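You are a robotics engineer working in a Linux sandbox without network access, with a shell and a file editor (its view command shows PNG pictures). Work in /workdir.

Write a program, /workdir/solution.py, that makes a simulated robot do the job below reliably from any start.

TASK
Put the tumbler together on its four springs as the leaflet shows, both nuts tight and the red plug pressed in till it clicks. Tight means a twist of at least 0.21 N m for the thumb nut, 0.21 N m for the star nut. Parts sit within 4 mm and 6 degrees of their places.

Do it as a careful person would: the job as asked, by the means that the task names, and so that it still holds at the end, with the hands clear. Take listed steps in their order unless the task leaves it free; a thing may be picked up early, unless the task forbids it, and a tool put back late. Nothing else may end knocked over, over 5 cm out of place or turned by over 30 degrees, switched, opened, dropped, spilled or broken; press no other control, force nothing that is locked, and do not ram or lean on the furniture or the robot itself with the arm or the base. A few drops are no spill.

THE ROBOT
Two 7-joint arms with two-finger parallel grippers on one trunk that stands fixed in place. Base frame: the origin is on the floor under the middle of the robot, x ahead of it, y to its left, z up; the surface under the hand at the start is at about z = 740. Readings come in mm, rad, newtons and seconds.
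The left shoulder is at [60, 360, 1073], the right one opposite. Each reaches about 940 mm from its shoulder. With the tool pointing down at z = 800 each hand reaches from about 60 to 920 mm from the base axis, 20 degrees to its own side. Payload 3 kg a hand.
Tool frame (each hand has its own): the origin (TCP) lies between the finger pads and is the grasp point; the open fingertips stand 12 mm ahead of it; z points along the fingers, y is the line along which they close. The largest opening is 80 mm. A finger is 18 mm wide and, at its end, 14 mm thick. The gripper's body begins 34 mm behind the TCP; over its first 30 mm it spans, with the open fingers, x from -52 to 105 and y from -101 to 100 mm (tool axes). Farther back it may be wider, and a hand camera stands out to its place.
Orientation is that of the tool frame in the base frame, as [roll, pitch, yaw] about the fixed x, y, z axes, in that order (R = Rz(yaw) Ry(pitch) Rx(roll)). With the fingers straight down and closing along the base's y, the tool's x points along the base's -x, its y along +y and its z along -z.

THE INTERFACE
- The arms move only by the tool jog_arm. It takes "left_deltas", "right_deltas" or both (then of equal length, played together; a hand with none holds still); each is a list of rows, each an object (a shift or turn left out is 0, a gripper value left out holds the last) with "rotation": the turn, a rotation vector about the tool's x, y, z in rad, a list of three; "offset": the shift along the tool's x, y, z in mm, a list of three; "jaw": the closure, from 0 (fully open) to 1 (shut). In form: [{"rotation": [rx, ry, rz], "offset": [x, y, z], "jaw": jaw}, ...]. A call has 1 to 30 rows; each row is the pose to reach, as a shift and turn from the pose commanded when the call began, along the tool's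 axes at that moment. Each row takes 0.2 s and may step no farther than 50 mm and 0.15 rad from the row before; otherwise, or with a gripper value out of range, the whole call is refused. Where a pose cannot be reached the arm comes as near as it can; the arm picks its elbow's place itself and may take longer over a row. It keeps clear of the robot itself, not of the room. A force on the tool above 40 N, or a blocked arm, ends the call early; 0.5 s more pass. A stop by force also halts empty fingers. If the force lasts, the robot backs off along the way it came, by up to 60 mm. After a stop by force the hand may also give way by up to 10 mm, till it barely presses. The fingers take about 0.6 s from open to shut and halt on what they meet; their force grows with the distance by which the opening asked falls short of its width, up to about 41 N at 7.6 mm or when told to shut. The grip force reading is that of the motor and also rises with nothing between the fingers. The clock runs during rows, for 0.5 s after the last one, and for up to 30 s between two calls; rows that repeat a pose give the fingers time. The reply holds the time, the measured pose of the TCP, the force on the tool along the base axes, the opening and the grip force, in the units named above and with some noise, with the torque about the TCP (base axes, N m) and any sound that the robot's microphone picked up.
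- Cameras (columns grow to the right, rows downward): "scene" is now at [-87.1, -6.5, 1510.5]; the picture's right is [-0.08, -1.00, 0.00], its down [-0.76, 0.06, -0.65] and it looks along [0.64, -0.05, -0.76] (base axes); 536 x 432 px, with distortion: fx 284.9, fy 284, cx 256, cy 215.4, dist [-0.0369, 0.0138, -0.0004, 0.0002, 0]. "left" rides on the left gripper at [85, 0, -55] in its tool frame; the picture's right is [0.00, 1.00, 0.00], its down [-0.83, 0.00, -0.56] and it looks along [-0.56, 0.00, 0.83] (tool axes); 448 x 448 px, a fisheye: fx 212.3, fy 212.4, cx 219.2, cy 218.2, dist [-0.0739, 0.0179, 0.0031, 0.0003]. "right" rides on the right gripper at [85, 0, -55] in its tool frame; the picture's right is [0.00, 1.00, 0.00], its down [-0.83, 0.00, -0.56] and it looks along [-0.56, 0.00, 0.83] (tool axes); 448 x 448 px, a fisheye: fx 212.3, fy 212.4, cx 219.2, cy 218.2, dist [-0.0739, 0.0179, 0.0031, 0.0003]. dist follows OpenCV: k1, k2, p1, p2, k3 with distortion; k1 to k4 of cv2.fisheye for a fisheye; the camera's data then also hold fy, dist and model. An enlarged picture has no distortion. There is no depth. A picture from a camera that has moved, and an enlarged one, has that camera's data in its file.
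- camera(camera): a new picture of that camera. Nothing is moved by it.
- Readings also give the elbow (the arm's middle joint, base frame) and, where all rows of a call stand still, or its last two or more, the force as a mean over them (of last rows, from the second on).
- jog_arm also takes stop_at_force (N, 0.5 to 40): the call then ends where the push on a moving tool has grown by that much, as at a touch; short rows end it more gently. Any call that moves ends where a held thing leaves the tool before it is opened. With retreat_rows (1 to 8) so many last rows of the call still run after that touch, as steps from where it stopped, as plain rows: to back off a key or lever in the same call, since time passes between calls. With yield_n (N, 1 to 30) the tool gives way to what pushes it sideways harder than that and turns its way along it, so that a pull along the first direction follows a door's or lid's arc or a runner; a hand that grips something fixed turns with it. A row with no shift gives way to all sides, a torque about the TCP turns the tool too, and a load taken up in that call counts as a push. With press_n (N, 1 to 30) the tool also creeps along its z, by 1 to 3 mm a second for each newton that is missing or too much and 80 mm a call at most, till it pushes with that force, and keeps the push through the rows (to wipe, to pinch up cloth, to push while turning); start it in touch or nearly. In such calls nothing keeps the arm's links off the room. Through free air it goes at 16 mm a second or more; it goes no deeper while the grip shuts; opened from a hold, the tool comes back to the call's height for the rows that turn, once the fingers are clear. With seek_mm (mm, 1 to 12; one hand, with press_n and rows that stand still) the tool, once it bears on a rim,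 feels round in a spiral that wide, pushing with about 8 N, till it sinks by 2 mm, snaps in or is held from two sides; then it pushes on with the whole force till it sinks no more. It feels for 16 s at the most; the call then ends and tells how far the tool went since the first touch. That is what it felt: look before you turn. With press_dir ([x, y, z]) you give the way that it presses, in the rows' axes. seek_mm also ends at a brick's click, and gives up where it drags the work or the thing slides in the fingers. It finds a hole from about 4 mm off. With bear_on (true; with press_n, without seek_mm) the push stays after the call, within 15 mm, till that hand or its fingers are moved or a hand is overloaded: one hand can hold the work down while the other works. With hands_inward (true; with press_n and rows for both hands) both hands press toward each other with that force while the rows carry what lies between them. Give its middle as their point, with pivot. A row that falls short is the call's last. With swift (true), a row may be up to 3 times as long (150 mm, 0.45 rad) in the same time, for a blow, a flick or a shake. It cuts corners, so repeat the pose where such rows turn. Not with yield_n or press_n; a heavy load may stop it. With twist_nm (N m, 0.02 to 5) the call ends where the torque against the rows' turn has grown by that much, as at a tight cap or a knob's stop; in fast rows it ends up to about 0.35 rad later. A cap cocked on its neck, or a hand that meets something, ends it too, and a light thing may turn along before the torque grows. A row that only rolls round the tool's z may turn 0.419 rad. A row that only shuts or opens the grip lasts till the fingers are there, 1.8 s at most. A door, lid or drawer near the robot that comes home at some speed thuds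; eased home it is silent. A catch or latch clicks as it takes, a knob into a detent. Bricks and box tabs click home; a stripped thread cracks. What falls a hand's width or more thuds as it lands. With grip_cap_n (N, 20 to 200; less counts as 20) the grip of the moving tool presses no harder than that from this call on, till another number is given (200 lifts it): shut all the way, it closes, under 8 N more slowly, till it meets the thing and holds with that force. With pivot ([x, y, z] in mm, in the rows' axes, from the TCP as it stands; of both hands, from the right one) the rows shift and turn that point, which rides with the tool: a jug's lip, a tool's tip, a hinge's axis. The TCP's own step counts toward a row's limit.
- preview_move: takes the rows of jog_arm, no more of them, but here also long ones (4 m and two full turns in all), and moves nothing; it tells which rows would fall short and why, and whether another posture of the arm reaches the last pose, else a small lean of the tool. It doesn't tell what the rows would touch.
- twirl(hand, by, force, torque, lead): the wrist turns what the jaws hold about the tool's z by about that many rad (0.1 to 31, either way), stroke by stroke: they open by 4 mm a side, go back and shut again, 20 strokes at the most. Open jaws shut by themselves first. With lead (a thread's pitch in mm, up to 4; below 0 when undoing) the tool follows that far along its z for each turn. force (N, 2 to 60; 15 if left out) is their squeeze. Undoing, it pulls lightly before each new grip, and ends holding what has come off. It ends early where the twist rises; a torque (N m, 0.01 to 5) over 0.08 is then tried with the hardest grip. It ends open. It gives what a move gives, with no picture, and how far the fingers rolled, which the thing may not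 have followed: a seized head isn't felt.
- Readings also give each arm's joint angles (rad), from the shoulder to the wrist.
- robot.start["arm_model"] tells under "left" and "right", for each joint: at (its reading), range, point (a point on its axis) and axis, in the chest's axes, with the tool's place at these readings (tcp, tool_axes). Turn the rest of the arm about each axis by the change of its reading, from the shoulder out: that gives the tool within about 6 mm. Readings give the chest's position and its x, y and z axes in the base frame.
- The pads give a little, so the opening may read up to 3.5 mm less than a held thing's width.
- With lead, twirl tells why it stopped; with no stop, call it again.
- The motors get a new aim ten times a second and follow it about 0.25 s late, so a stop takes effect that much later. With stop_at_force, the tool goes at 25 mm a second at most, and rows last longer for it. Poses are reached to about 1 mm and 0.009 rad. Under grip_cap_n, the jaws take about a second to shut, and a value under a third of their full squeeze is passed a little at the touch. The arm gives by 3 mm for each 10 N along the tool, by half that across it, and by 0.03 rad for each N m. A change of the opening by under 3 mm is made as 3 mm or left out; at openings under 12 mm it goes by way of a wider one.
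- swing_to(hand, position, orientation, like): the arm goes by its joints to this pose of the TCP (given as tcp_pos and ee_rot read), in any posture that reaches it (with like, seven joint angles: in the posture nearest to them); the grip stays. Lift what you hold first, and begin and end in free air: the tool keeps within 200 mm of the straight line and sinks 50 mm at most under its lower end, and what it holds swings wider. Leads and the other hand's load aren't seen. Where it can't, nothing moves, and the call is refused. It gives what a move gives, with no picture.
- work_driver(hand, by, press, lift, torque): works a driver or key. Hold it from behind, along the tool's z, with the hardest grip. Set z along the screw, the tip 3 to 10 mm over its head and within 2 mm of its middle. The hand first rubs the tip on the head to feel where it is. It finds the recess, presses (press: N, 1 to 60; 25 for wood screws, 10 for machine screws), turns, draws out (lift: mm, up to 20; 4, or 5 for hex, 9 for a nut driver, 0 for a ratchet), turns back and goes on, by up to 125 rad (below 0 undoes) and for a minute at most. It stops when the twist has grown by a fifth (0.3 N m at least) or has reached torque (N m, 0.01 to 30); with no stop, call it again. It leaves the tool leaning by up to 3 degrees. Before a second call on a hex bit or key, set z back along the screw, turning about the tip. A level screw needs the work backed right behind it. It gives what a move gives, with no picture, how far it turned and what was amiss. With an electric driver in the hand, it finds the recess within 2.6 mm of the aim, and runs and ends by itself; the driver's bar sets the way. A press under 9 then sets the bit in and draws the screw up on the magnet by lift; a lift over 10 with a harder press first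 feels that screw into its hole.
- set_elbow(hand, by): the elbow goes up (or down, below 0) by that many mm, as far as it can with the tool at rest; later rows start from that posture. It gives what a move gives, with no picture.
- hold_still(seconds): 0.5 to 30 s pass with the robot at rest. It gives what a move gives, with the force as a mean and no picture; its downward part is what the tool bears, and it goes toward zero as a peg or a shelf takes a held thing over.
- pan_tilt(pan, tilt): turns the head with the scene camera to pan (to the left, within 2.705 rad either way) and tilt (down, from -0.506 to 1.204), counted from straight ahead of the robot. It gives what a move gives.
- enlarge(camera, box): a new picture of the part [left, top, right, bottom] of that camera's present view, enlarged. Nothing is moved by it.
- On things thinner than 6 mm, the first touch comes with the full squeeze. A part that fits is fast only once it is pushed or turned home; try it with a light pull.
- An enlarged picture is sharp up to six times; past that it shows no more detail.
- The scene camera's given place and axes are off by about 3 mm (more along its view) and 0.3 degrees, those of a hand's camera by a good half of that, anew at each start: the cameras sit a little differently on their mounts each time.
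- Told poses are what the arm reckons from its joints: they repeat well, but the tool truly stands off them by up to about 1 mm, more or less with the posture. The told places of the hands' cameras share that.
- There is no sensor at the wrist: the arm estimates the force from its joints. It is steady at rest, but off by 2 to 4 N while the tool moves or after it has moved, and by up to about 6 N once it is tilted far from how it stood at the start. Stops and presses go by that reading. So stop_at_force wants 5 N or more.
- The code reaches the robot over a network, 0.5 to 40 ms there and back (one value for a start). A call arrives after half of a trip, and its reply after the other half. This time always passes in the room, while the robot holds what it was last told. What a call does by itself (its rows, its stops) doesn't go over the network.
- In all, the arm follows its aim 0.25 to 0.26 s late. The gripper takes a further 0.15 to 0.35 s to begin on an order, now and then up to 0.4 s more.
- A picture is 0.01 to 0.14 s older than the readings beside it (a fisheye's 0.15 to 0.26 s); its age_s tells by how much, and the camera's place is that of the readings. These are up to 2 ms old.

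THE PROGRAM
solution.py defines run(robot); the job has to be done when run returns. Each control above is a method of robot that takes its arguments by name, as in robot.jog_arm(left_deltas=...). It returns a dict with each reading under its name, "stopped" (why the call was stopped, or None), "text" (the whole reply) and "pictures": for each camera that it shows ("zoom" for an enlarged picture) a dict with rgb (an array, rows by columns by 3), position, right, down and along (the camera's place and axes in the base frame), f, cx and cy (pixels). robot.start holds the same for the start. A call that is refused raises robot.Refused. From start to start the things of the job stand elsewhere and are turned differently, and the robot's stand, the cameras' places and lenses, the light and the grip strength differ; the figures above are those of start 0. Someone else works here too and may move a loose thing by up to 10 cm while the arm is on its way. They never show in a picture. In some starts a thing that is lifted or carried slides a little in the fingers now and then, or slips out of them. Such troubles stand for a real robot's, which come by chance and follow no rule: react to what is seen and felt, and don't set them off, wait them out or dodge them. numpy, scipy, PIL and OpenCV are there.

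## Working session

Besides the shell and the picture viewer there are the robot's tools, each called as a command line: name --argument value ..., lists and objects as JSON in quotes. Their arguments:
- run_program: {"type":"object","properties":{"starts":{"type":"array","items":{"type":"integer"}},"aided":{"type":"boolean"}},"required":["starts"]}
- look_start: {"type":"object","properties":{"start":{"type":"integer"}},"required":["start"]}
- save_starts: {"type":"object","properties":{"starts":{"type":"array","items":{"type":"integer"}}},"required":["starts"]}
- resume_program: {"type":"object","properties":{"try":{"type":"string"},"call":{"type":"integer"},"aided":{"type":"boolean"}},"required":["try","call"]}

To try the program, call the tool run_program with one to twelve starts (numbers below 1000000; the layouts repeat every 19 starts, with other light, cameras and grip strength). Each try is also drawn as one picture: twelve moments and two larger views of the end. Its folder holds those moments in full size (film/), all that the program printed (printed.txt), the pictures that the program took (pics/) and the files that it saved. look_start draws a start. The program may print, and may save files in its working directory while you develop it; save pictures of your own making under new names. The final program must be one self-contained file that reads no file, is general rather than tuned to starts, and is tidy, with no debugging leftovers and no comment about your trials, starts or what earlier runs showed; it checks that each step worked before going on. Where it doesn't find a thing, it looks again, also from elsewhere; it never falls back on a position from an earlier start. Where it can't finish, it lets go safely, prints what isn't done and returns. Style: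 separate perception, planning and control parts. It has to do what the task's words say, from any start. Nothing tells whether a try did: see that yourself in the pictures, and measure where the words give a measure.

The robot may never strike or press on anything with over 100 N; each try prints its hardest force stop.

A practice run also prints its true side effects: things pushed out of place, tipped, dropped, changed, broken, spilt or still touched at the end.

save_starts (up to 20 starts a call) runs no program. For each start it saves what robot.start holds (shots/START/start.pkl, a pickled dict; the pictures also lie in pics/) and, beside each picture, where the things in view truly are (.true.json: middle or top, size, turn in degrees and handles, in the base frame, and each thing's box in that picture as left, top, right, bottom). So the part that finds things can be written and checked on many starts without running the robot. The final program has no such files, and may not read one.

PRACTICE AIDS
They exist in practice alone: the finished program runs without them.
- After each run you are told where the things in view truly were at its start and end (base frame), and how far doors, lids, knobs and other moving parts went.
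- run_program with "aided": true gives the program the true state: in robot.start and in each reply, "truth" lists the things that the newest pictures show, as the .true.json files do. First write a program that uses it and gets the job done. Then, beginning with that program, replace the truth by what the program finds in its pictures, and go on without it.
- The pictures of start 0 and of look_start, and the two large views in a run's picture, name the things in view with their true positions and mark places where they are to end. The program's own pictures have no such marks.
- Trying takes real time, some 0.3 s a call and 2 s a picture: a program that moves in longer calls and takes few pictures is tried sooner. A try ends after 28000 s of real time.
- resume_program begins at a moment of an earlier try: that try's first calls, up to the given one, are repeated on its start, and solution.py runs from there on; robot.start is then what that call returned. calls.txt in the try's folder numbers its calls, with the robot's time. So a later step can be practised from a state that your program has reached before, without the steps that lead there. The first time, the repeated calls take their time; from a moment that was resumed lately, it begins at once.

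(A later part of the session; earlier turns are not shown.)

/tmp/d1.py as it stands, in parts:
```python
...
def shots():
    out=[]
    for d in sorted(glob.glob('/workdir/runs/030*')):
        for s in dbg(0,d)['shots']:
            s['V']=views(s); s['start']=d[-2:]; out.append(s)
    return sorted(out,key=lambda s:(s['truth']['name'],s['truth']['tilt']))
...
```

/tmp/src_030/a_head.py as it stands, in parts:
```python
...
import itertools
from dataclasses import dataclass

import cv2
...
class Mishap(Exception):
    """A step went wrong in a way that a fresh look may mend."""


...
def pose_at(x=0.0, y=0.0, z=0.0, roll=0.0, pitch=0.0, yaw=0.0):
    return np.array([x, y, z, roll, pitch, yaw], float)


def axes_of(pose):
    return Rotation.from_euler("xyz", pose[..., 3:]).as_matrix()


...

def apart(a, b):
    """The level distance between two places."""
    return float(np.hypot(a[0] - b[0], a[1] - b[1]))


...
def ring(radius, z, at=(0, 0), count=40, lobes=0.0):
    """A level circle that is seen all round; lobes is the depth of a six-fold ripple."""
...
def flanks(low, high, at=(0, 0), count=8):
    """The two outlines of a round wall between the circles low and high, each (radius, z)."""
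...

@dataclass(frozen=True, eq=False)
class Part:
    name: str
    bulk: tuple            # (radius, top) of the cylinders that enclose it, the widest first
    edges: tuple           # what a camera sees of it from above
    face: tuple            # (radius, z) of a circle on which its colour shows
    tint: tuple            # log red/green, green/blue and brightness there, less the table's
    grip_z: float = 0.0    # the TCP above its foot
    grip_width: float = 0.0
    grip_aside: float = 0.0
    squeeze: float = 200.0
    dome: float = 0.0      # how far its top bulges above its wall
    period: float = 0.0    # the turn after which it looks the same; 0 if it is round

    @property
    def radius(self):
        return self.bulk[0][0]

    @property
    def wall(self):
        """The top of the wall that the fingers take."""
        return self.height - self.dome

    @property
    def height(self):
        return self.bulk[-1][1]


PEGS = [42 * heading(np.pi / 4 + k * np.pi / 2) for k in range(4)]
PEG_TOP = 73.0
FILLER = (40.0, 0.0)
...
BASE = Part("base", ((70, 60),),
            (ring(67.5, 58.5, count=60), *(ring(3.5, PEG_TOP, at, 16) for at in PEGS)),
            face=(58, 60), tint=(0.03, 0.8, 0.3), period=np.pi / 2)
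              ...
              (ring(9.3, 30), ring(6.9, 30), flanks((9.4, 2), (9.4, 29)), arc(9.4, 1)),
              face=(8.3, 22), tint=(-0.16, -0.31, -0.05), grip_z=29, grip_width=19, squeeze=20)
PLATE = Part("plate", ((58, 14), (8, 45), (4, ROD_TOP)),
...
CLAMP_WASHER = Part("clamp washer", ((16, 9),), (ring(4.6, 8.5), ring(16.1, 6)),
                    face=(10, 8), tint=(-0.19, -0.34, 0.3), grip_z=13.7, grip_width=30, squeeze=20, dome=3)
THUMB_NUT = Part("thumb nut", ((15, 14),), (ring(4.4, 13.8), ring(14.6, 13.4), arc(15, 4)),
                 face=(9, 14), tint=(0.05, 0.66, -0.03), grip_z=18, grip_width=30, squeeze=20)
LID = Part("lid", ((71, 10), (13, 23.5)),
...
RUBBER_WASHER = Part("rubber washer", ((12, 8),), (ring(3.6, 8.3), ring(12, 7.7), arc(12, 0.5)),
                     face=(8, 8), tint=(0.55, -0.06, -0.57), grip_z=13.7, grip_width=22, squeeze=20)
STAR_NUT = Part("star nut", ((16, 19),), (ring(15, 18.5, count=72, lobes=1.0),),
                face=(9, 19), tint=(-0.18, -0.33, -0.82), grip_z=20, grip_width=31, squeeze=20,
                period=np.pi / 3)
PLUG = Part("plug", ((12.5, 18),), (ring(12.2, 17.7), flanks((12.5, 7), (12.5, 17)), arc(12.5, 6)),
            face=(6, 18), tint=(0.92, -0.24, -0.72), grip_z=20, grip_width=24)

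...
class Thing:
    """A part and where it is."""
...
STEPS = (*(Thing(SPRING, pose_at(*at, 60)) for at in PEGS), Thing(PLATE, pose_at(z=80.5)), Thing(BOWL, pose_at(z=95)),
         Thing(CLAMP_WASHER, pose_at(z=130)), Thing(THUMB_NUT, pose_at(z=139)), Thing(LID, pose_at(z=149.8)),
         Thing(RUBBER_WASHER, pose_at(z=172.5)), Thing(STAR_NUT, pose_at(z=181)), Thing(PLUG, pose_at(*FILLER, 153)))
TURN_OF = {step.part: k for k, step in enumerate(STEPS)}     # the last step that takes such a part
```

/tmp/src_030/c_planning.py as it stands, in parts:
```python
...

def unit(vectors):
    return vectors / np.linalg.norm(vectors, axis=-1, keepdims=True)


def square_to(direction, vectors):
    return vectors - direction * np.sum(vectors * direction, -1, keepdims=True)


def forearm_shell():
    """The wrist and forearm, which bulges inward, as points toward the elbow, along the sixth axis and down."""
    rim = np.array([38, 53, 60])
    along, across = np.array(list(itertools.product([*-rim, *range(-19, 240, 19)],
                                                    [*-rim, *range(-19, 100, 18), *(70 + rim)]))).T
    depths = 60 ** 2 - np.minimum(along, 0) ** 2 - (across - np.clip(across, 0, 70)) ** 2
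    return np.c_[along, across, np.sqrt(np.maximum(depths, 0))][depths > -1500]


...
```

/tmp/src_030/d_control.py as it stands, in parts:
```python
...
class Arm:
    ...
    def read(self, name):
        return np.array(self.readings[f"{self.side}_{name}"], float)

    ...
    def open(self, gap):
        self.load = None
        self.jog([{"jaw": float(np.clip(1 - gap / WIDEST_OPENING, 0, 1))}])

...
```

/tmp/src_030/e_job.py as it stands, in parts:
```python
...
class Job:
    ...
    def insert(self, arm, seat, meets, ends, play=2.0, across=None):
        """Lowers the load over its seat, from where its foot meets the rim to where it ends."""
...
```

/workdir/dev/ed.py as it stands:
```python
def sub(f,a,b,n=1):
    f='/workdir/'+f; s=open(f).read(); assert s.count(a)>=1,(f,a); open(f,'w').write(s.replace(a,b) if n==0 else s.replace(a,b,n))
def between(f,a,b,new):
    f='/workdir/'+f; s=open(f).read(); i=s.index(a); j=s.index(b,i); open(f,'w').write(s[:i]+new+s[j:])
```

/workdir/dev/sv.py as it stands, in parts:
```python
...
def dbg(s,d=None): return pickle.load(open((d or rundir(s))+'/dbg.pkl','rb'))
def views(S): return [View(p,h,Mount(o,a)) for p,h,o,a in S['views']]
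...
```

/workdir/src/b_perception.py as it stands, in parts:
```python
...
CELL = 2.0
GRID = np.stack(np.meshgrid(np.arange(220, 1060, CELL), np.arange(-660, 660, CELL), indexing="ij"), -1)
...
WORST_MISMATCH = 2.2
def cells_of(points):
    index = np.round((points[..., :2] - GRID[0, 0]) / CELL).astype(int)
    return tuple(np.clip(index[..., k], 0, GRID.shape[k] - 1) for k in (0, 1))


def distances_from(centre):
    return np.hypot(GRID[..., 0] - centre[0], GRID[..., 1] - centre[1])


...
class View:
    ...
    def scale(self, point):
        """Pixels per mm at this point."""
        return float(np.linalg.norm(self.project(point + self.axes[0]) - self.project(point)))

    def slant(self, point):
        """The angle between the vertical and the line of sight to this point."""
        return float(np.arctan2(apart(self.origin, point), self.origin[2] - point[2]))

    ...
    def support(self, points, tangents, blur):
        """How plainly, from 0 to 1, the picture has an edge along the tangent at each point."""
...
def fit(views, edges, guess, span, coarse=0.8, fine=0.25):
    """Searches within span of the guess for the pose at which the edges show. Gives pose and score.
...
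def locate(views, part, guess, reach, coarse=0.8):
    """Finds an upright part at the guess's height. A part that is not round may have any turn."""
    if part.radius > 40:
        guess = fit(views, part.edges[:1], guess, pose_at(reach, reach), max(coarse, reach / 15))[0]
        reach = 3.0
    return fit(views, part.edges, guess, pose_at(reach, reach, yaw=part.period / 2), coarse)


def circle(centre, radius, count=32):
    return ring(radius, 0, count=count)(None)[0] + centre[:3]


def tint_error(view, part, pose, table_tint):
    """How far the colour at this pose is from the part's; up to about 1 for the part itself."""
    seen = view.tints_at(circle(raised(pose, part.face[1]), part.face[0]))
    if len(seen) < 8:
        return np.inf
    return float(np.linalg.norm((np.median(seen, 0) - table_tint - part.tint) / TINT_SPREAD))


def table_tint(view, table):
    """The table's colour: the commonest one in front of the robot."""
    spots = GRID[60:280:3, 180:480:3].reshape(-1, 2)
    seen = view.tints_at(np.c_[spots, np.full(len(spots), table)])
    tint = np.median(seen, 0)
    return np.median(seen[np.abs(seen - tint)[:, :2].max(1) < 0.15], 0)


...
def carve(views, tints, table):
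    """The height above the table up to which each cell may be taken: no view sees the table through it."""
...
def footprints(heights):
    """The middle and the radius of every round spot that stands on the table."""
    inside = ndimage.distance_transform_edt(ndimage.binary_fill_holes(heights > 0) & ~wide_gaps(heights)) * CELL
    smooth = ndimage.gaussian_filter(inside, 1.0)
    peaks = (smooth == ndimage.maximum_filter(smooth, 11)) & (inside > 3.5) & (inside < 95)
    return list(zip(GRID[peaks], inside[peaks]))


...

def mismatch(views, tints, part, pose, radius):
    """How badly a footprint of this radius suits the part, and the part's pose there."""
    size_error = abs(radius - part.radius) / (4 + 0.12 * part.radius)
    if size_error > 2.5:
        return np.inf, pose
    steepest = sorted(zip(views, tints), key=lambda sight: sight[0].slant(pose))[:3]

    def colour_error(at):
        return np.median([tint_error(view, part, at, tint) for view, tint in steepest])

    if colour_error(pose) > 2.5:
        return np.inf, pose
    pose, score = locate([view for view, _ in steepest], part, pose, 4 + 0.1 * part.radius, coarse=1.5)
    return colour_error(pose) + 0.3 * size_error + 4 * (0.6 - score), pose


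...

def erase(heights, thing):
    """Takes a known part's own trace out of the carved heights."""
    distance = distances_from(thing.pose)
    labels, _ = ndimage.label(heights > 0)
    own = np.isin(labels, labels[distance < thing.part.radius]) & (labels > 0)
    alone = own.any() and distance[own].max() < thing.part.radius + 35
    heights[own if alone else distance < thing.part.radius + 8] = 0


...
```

```bash
cd /workdir; python - <<'EOF'
import sys; sys.path.insert(0,'dev')
from ed import *
A,B,C,D,E=('src/'+n for n in ('a_head.py','b_perception.py','c_planning.py','d_control.py','e_job.py'))
# ---- head
sub(A,"from dataclasses import dataclass\n","from dataclasses import dataclass, field, replace\n")
sub(A,'''    """A step went wrong in a way that a fresh look may mend."""
''','''    """A step went wrong in a way that a fresh look may mend. The upset part may have fallen over."""

    def __init__(self, message, upset=None):
        super().__init__(message)
        self.upset = upset
''')
sub(A,'''def apart(a, b):''','''def unit(vectors):
    return vectors / np.linalg.norm(vectors, axis=-1, keepdims=True)


def square_to(direction, vectors):
    return vectors - direction * np.sum(vectors * direction, -1, keepdims=True)


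def apart(a, b):''')
between(C,"def unit(vectors):","def forearm_shell","")
sub(A,'''@dataclass(frozen=True, eq=False)
class Part:''','''def solid(profile, frame, lobes):
    """The rims and flanks of a turned part that stands in this frame, as far as it does not hide them itself."""
    (radii, heights), axes = np.transpose(profile), axes_of(frame)
    edges = [ring(radius, z, count=8 + int(2.5 * radius), lobes=lobes * (radius == radii.max())) for radius, z in profile]
    edges += [flanks(low, high, count=int((high[1] - low[1]) / 1.5))
              for low, high in zip(profile, profile[1:]) if high[1] - low[1] > 3]

    def trace(eye):
        eye = (eye - frame[:3]) @ axes
        points, tangents = (np.vstack(arrays) for arrays in zip(*(edge(eye) for edge in edges)))
        x, y, z = (points + np.reshape([1, 2, 4, 7, 11, 16, 22], (-1, 1, 1)) * unit(eye - points)).T
        shown = (np.hypot(x, y) >= np.interp(z, heights, radii, 0, 0) - 0.3 - lobes).all(1)
        return points[shown] @ axes.T + frame[:3], tangents[shown] @ axes.T
    return trace


@dataclass(frozen=True, eq=False)
class Part:''')
sub(A,'''    period: float = 0.0    # the turn after which it looks the same; 0 if it is round

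''','''    period: float = 0.0    # the turn after which it looks the same; 0 if it is round
    profile: tuple = ()    # (radius, z) along its outside, from the foot up
    tilts: tuple = ()      # at which it can come to rest after a fall, in degrees
    upright: "Thing" = None    # of a fallen part: the part itself, with its pose in this one's frame

    @property
    def kind(self):
        return self if self.upright is None else self.upright.part

    @property
    def tilt(self):
        return 0.0 if self.upright is None else self.upright.pose[4]

    @property
    def aslant(self):
        return 0 < self.tilt < np.pi

''')
sub(A,"grip_z=29, grip_width=19, squeeze=20)","grip_z=29, grip_width=19, squeeze=20,\n              profile=tuple((9, z) for z in np.linspace(0, 29.5, 18)), tilts=(90,))")
sub(A,"squeeze=20, dome=3)","squeeze=20, dome=3,\n                    profile=((4.6, 0), (16.1, 0), (16.1, 6), (4.6, 8.6)), tilts=(180,))")
sub(A,"grip_z=18, grip_width=30, squeeze=20)","grip_z=18, grip_width=30, squeeze=20,\n                 profile=((4.4, 0), (9, 0), (9, 5), (15, 5), (15, 13.7), (4.4, 13.7)), tilts=(90, 180))")
sub(A,"grip_z=13.7, grip_width=22, squeeze=20)","grip_z=13.7, grip_width=22, squeeze=20,\n                     profile=((3.6, 0), (12, 0), (12, 8), (3.6, 8)), tilts=(90,))")
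sub(A,'''squeeze=20,
                period=np.pi / 3)''','''squeeze=20, period=np.pi / 3,
                profile=((3.7, 0), (9, 0), (9, 6), (15.6, 7.3), (15.6, 17.5)), tilts=(48, 90, 180))''')
sub(A,"grip_z=20, grip_width=24)","grip_z=20, grip_width=24,\n            profile=((7.3, 0), (8.5, 6), (12.5, 6), (12.5, 16.5), (11, 18)), tilts=(49, 90, 180))")
s=open(A).read()+'''
def stance(part, tilt):
    """The part as it rests when tipped by tilt toward +x, with the middle of its widest wall above the origin."""
    radii, heights = np.transpose(part.profile)
    middle, level = heights[radii == radii.max()].mean(), tilt in (0, np.pi)
    frame = pose_at(-middle * np.sin(tilt), 0, np.max(radii * np.sin(tilt) - heights * np.cos(tilt)), pitch=tilt)
    top, waist = frame[2] + np.max(radii * np.sin(tilt) + heights * np.cos(tilt)), frame[2] + middle * np.cos(tilt)
    return replace(part, bulk=((np.hypot(radii, (heights - middle) * np.sin(tilt)).max(), top),),
                   edges=(solid(part.profile, frame, 1.2 * (level and part is STAR_NUT)),),
                   face=(part.face[0] if level else 3.5, waist + 5), grip_z=waist + 2, dome=top - waist,
                   period=part.period if level else 2 * np.pi if 180 in part.tilts else np.pi, upright=Thing(part, frame))


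STANCES = {part: [stance(part, np.radians(tilt)) for tilt in (0, *part.tilts)] for part in TURN_OF if part.tilts}


'''
open(A,'w').write(s)
# ---- perception
sub(B,'''def circle(centre, radius''','''def judge_stance(views, part, guess):
    """Tells how a small part lies: the stance that explains the most edges, with its pose and score."""
    def evidence(candidate):
        model, pose, _ = candidate
        supports = [view.support(*trace(model.edges, pose, view.origin), 0.3 * view.scale(pose[:3])) for view in views]
        return np.sum(np.concatenate(supports) - 0.2) * (1.0 if model.tilt else 1.15)

    return max(((model, *fit(views, model.edges, guess, pose_at(12, 12, yaw=model.period / 2), 1.2, 0.3))
                for model in STANCES[part]), key=evidence)


def circle(centre, radius''')
between(B,"def mismatch(","def erase(",'''def leftovers(heights, spots, fixtures):
    """The footprints of new things that lie so close to others that they have none of their own."""
    heights = np.where(fixtures, 0, heights)
    for centre, radius in spots:
        heights[distances_from(centre) < radius + CELL] = 0
    return footprints(heights)


def mismatch(views, tints, part, pose, radius, upset):
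    """How badly a footprint of this radius suits the part, and the part's pose there.

    An upset part may lie in any way, and is then known by its colour alone.
    """
    size_error = abs(radius - part.radius) / (4 + 0.12 * part.radius)
    if size_error > 2.5:
        return np.inf, pose
    steepest = sorted(zip(views, tints), key=lambda sight: sight[0].slant(pose))[:3]

    def colour_error(model, at):
        return np.median([tint_error(view, model, at, tint) for view, tint in steepest])

    choices = [(0.7 + 1.6 * colour_error(model, pose), pose) for model in STANCES.get(part, [])[1:] if upset]
    if colour_error(part, pose) < 2.5:
        pose, score = locate([view for view, _ in steepest], part, pose, 4 + 0.1 * part.radius, coarse=1.5)
        choices.append((colour_error(part, pose) + 0.3 * size_error + 4 * (0.6 - score), pose))
    return min(choices, key=lambda choice: choice[0], default=(np.inf, pose))


@dataclass
class Hints:
    """What earlier looks and mishaps tell about where the parts are."""
    fixtures: np.ndarray = field(default_factory=lambda: np.zeros(GRID.shape[:2], bool))   # cells with other things
    doubted: list = field(default_factory=list)     # things that did not stand a closer look
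    upset: set = field(default_factory=set)         # parts that may have fallen over


def identify(views, tints, heights, wanted, hints):
    """Shares the footprints out among the wanted (part, height of its foot); None where none suits.

    Fixtures and doubted things are taken only for want of better ones.
    """
    spots = footprints(heights)
    if hints.upset:
        spots += leftovers(heights, spots, hints.fixtures)
    old = [hints.fixtures[cells_of(centre)] for centre, _ in spots]
    suits = {(part, z): [mismatch(views, tints, part, pose_at(*centre, z), radius, part in hints.upset and not known)
                         for (centre, radius), known in zip(spots, old)] for part, z in set(wanted)}
    costs = np.array([[min(cost, WORST_MISMATCH) for cost, _ in suits[kind]] for kind in wanted])
    for unlikely in [np.tile(old, (len(wanted), 1))] + [
            np.outer([part is thing.part.kind for part, _ in wanted], [apart(thing.pose, at) < 15 for at, _ in spots])
            for thing in hints.doubted]:
        costs[unlikely] += 0.7 * (WORST_MISMATCH - costs[unlikely])
    found = [None] * len(wanted)
    for k, spot in zip(*optimize.linear_sum_assignment(costs)):
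        if costs[k, spot] < WORST_MISMATCH:
            found[k] = Thing(wanted[k][0], suits[wanted[k]][spot][1])
    return found


''')
EOF
python dev/build.py; cat > /tmp/f5.py <<'EOF'
exec(open('/tmp/d1.py').read().split("if __name__")[0])
PARTS={p.name:p for p in TURN_OF}
for p in STANCES:
    print(p.name,[(round(np.degrees(m.tilt)),np.round(m.bulk[0],1).tolist(),round(m.grip_z,1),round(m.period,1)) for m in STANCES[p]])
for d in sorted(glob.glob('/workdir/runs/030*')):
    D=dbg(0,d)
    if len(D['surveys'])<3: continue
    S0=D['surveys'][1]; V=views(S0); T=[table_tint(v,S0['table']) for v in V]; H=carve(V,T,S0['table'])
    for n,p in S0['loose']+[('base',S0['base'])]: erase(H,Thing(PARTS.get(n,BASE),p))
    S=D['surveys'][-1]; V=views(S); T=[table_tint(v,S['table']) for v in V]; H2=carve(V,T,S['table']); t0=time.time()
    hints=Hints(H>0,[],{PARTS[n] for n,c in D['drops']})
    F=identify(V,T,H2,[(BASE,S['table'])]+[(s.part,S['table']) for s in STEPS],hints)
    true=list(D['drops'])+[(n,p) for n,p in S0['loose']]
    print(d[-2:],f'{time.time()-t0:.0f}s',[f"{s.part.name[:5]} {'none' if f is None else round(min(apart(f.pose,c) for n,c in true if n==s.part.name))}" for s,f in zip(STEPS,F[1:])])
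for s in shots():
    t=s['truth']; m,pose,sc=judge_stance(s['V'],PARTS[t['name']],pose_at(*t['centre'][:2],s['table'])+pose_at(6,-5))
    print(t['name'][:5],t['tilt'],round(np.degrees(m.tilt)),f"s={sc:.2f} tint={tint_error(s['V'][0],m,pose,s['tint']):.2f}",end=' | ')
EOF
python /tmp/f5.py
```

```text
spring [(0, [9.0, 29.5], np.float64(16.8), 0.0), (90, [17.3, 18.0], np.float64(11.0), 3.1)]
clamp washer [(0, [16.1, 8.6], np.float64(5.0), 0.0), (180, [16.1, 8.6], np.float64(7.6), 0.0)]
thumb nut [(0, [15.0, 13.7], np.float64(11.4), 0.0), (90, [15.6, 30.0], np.float64(17.0), 6.3), (180, [15.0, 13.7], np.float64(6.4), 0.0)]
rubber washer [(0, [12.0, 8.0], np.float64(6.0), 0.0), (90, [12.6, 24.0], np.float64(14.0), 3.1)]
star nut [(0, [15.6, 17.5], np.float64(14.4), 1.0), (48, [16.1, 30.0], np.float64(17.0), 6.3), (90, [16.4, 31.2], np.float64(17.6), 6.3), (180, [15.6, 17.5], np.float64(7.1), 1.0)]
plug [(0, [12.5, 18.0], np.float64(13.2), 0.0), (49, [13.1, 25.8], np.float64(14.9), 6.3), (90, [13.6, 25.0], np.float64(14.5), 6.3), (180, [12.5, 18.0], np.float64(8.8), 0.0)]
39 11s ['sprin 2', 'sprin 26', 'sprin 1', 'sprin 1', 'plate 0', 'bowl 1', 'clamp 1', 'thumb 0', 'lid 1', 'rubbe 0', 'star  5', 'plug 1']
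42 9s ['sprin 8', 'sprin 1', 'sprin 1', 'sprin 6', 'plate 1', 'bowl 0', 'clamp 2', 'thumb 1', 'lid 311', 'rubbe 64', 'star  2', 'plug 3']
43 16s ['sprin 7', 'sprin 4', 'sprin 5', 'sprin 1', 'plate 2', 'bowl 2', 'clamp 1', 'thumb 3', 'lid 1', 'rubbe 0', 'star  5', 'plug none']
44 10s ['sprin 1', 'sprin 1', 'sprin 1', 'sprin 1', 'plate 1', 'bowl 0', 'clamp 1', 'thumb 1', 'lid 1', 'rubbe 1', 'star  1', 'plug 2']
46 11s ['sprin 67', 'sprin 1', 'sprin 0', 'sprin 1', 'plate 1', 'bowl 1', 'clamp 1', 'thumb 0', 'lid 0', 'rubbe 1', 'star  1', 'plug 1']
48 7s ['sprin 2', 'sprin 1', 'sprin 23', 'sprin 4', 'plate 33', 'bowl 72', 'clamp 1', 'thumb 218', 'lid 16', 'rubbe none', 'star  2', 'plug 107']
51 16s ['sprin 3', 'sprin 1', 'sprin 2', 'sprin 2', 'plate 0', 'bowl 1', 'clamp 0', 'thumb 1', 'lid 1', 'rubbe 1', 'star  1', 'plug 1']
53 8s ['sprin 84', 'sprin 1', 'sprin 9', 'sprin 1', 'plate 1', 'bowl 2', 'clamp 1', 'thumb 1', 'lid 1', 'rubbe 1', 'star  6', 'plug 2']
55 12s ['sprin 1', 'sprin 0', 'sprin 1', 'sprin 4', 'plate 0', 'bowl 1', 'clamp 2', 'thumb 1', 'lid 1', 'rubbe 14', 'star  1', 'plug 2']
58 10s ['sprin 1', 'sprin 2', 'sprin 2', 'sprin 1', 'plate 0', 'bowl 0', 'clamp 1', 'thumb 1', 'lid 1', 'rubbe 1', 'star  1', 'plug 1']
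clamp 180 180 s=0.79 tint=0.41 | clamp 180 180 s=0.73 tint=0.24 | clamp 180 180 s=0.78 tint=0.27 | clamp 180 180 s=0.77 tint=0.59 | plug 49 49 s=0.51 tint=0.85 | plug 49 49 s=0.50 tint=1.14 | plug 49 49 s=0.51 tint=1.05 | plug 90 90 s=0.48 tint=0.67 | plug 180 180 s=0.61 tint=0.51 | plug 180 180 s=0.51 tint=0.75 | rubbe 90 90 s=0.47 tint=0.73 | rubbe 180 0 s=0.65 tint=0.35 | sprin 90 90 s=0.35 tint=0.40 | sprin 90 90 s=0.33 tint=0.24 | sprin 90 90 s=0.42 tint=0.17 | sprin 90 90 s=0.42 tint=0.23 | sprin 90 90 s=0.40 tint=0.30 | sprin 90 90 s=0.39 tint=0.44 | star  180 180 s=0.39 tint=0.16 | star  180 180 s=0.40 tint=0.18 | thumb 90 90 s=0.38 tint=0.19 | thumb 180 180 s=0.56 tint=0.23 | thumb 180 180 s=0.57 tint=0.24 | 
```

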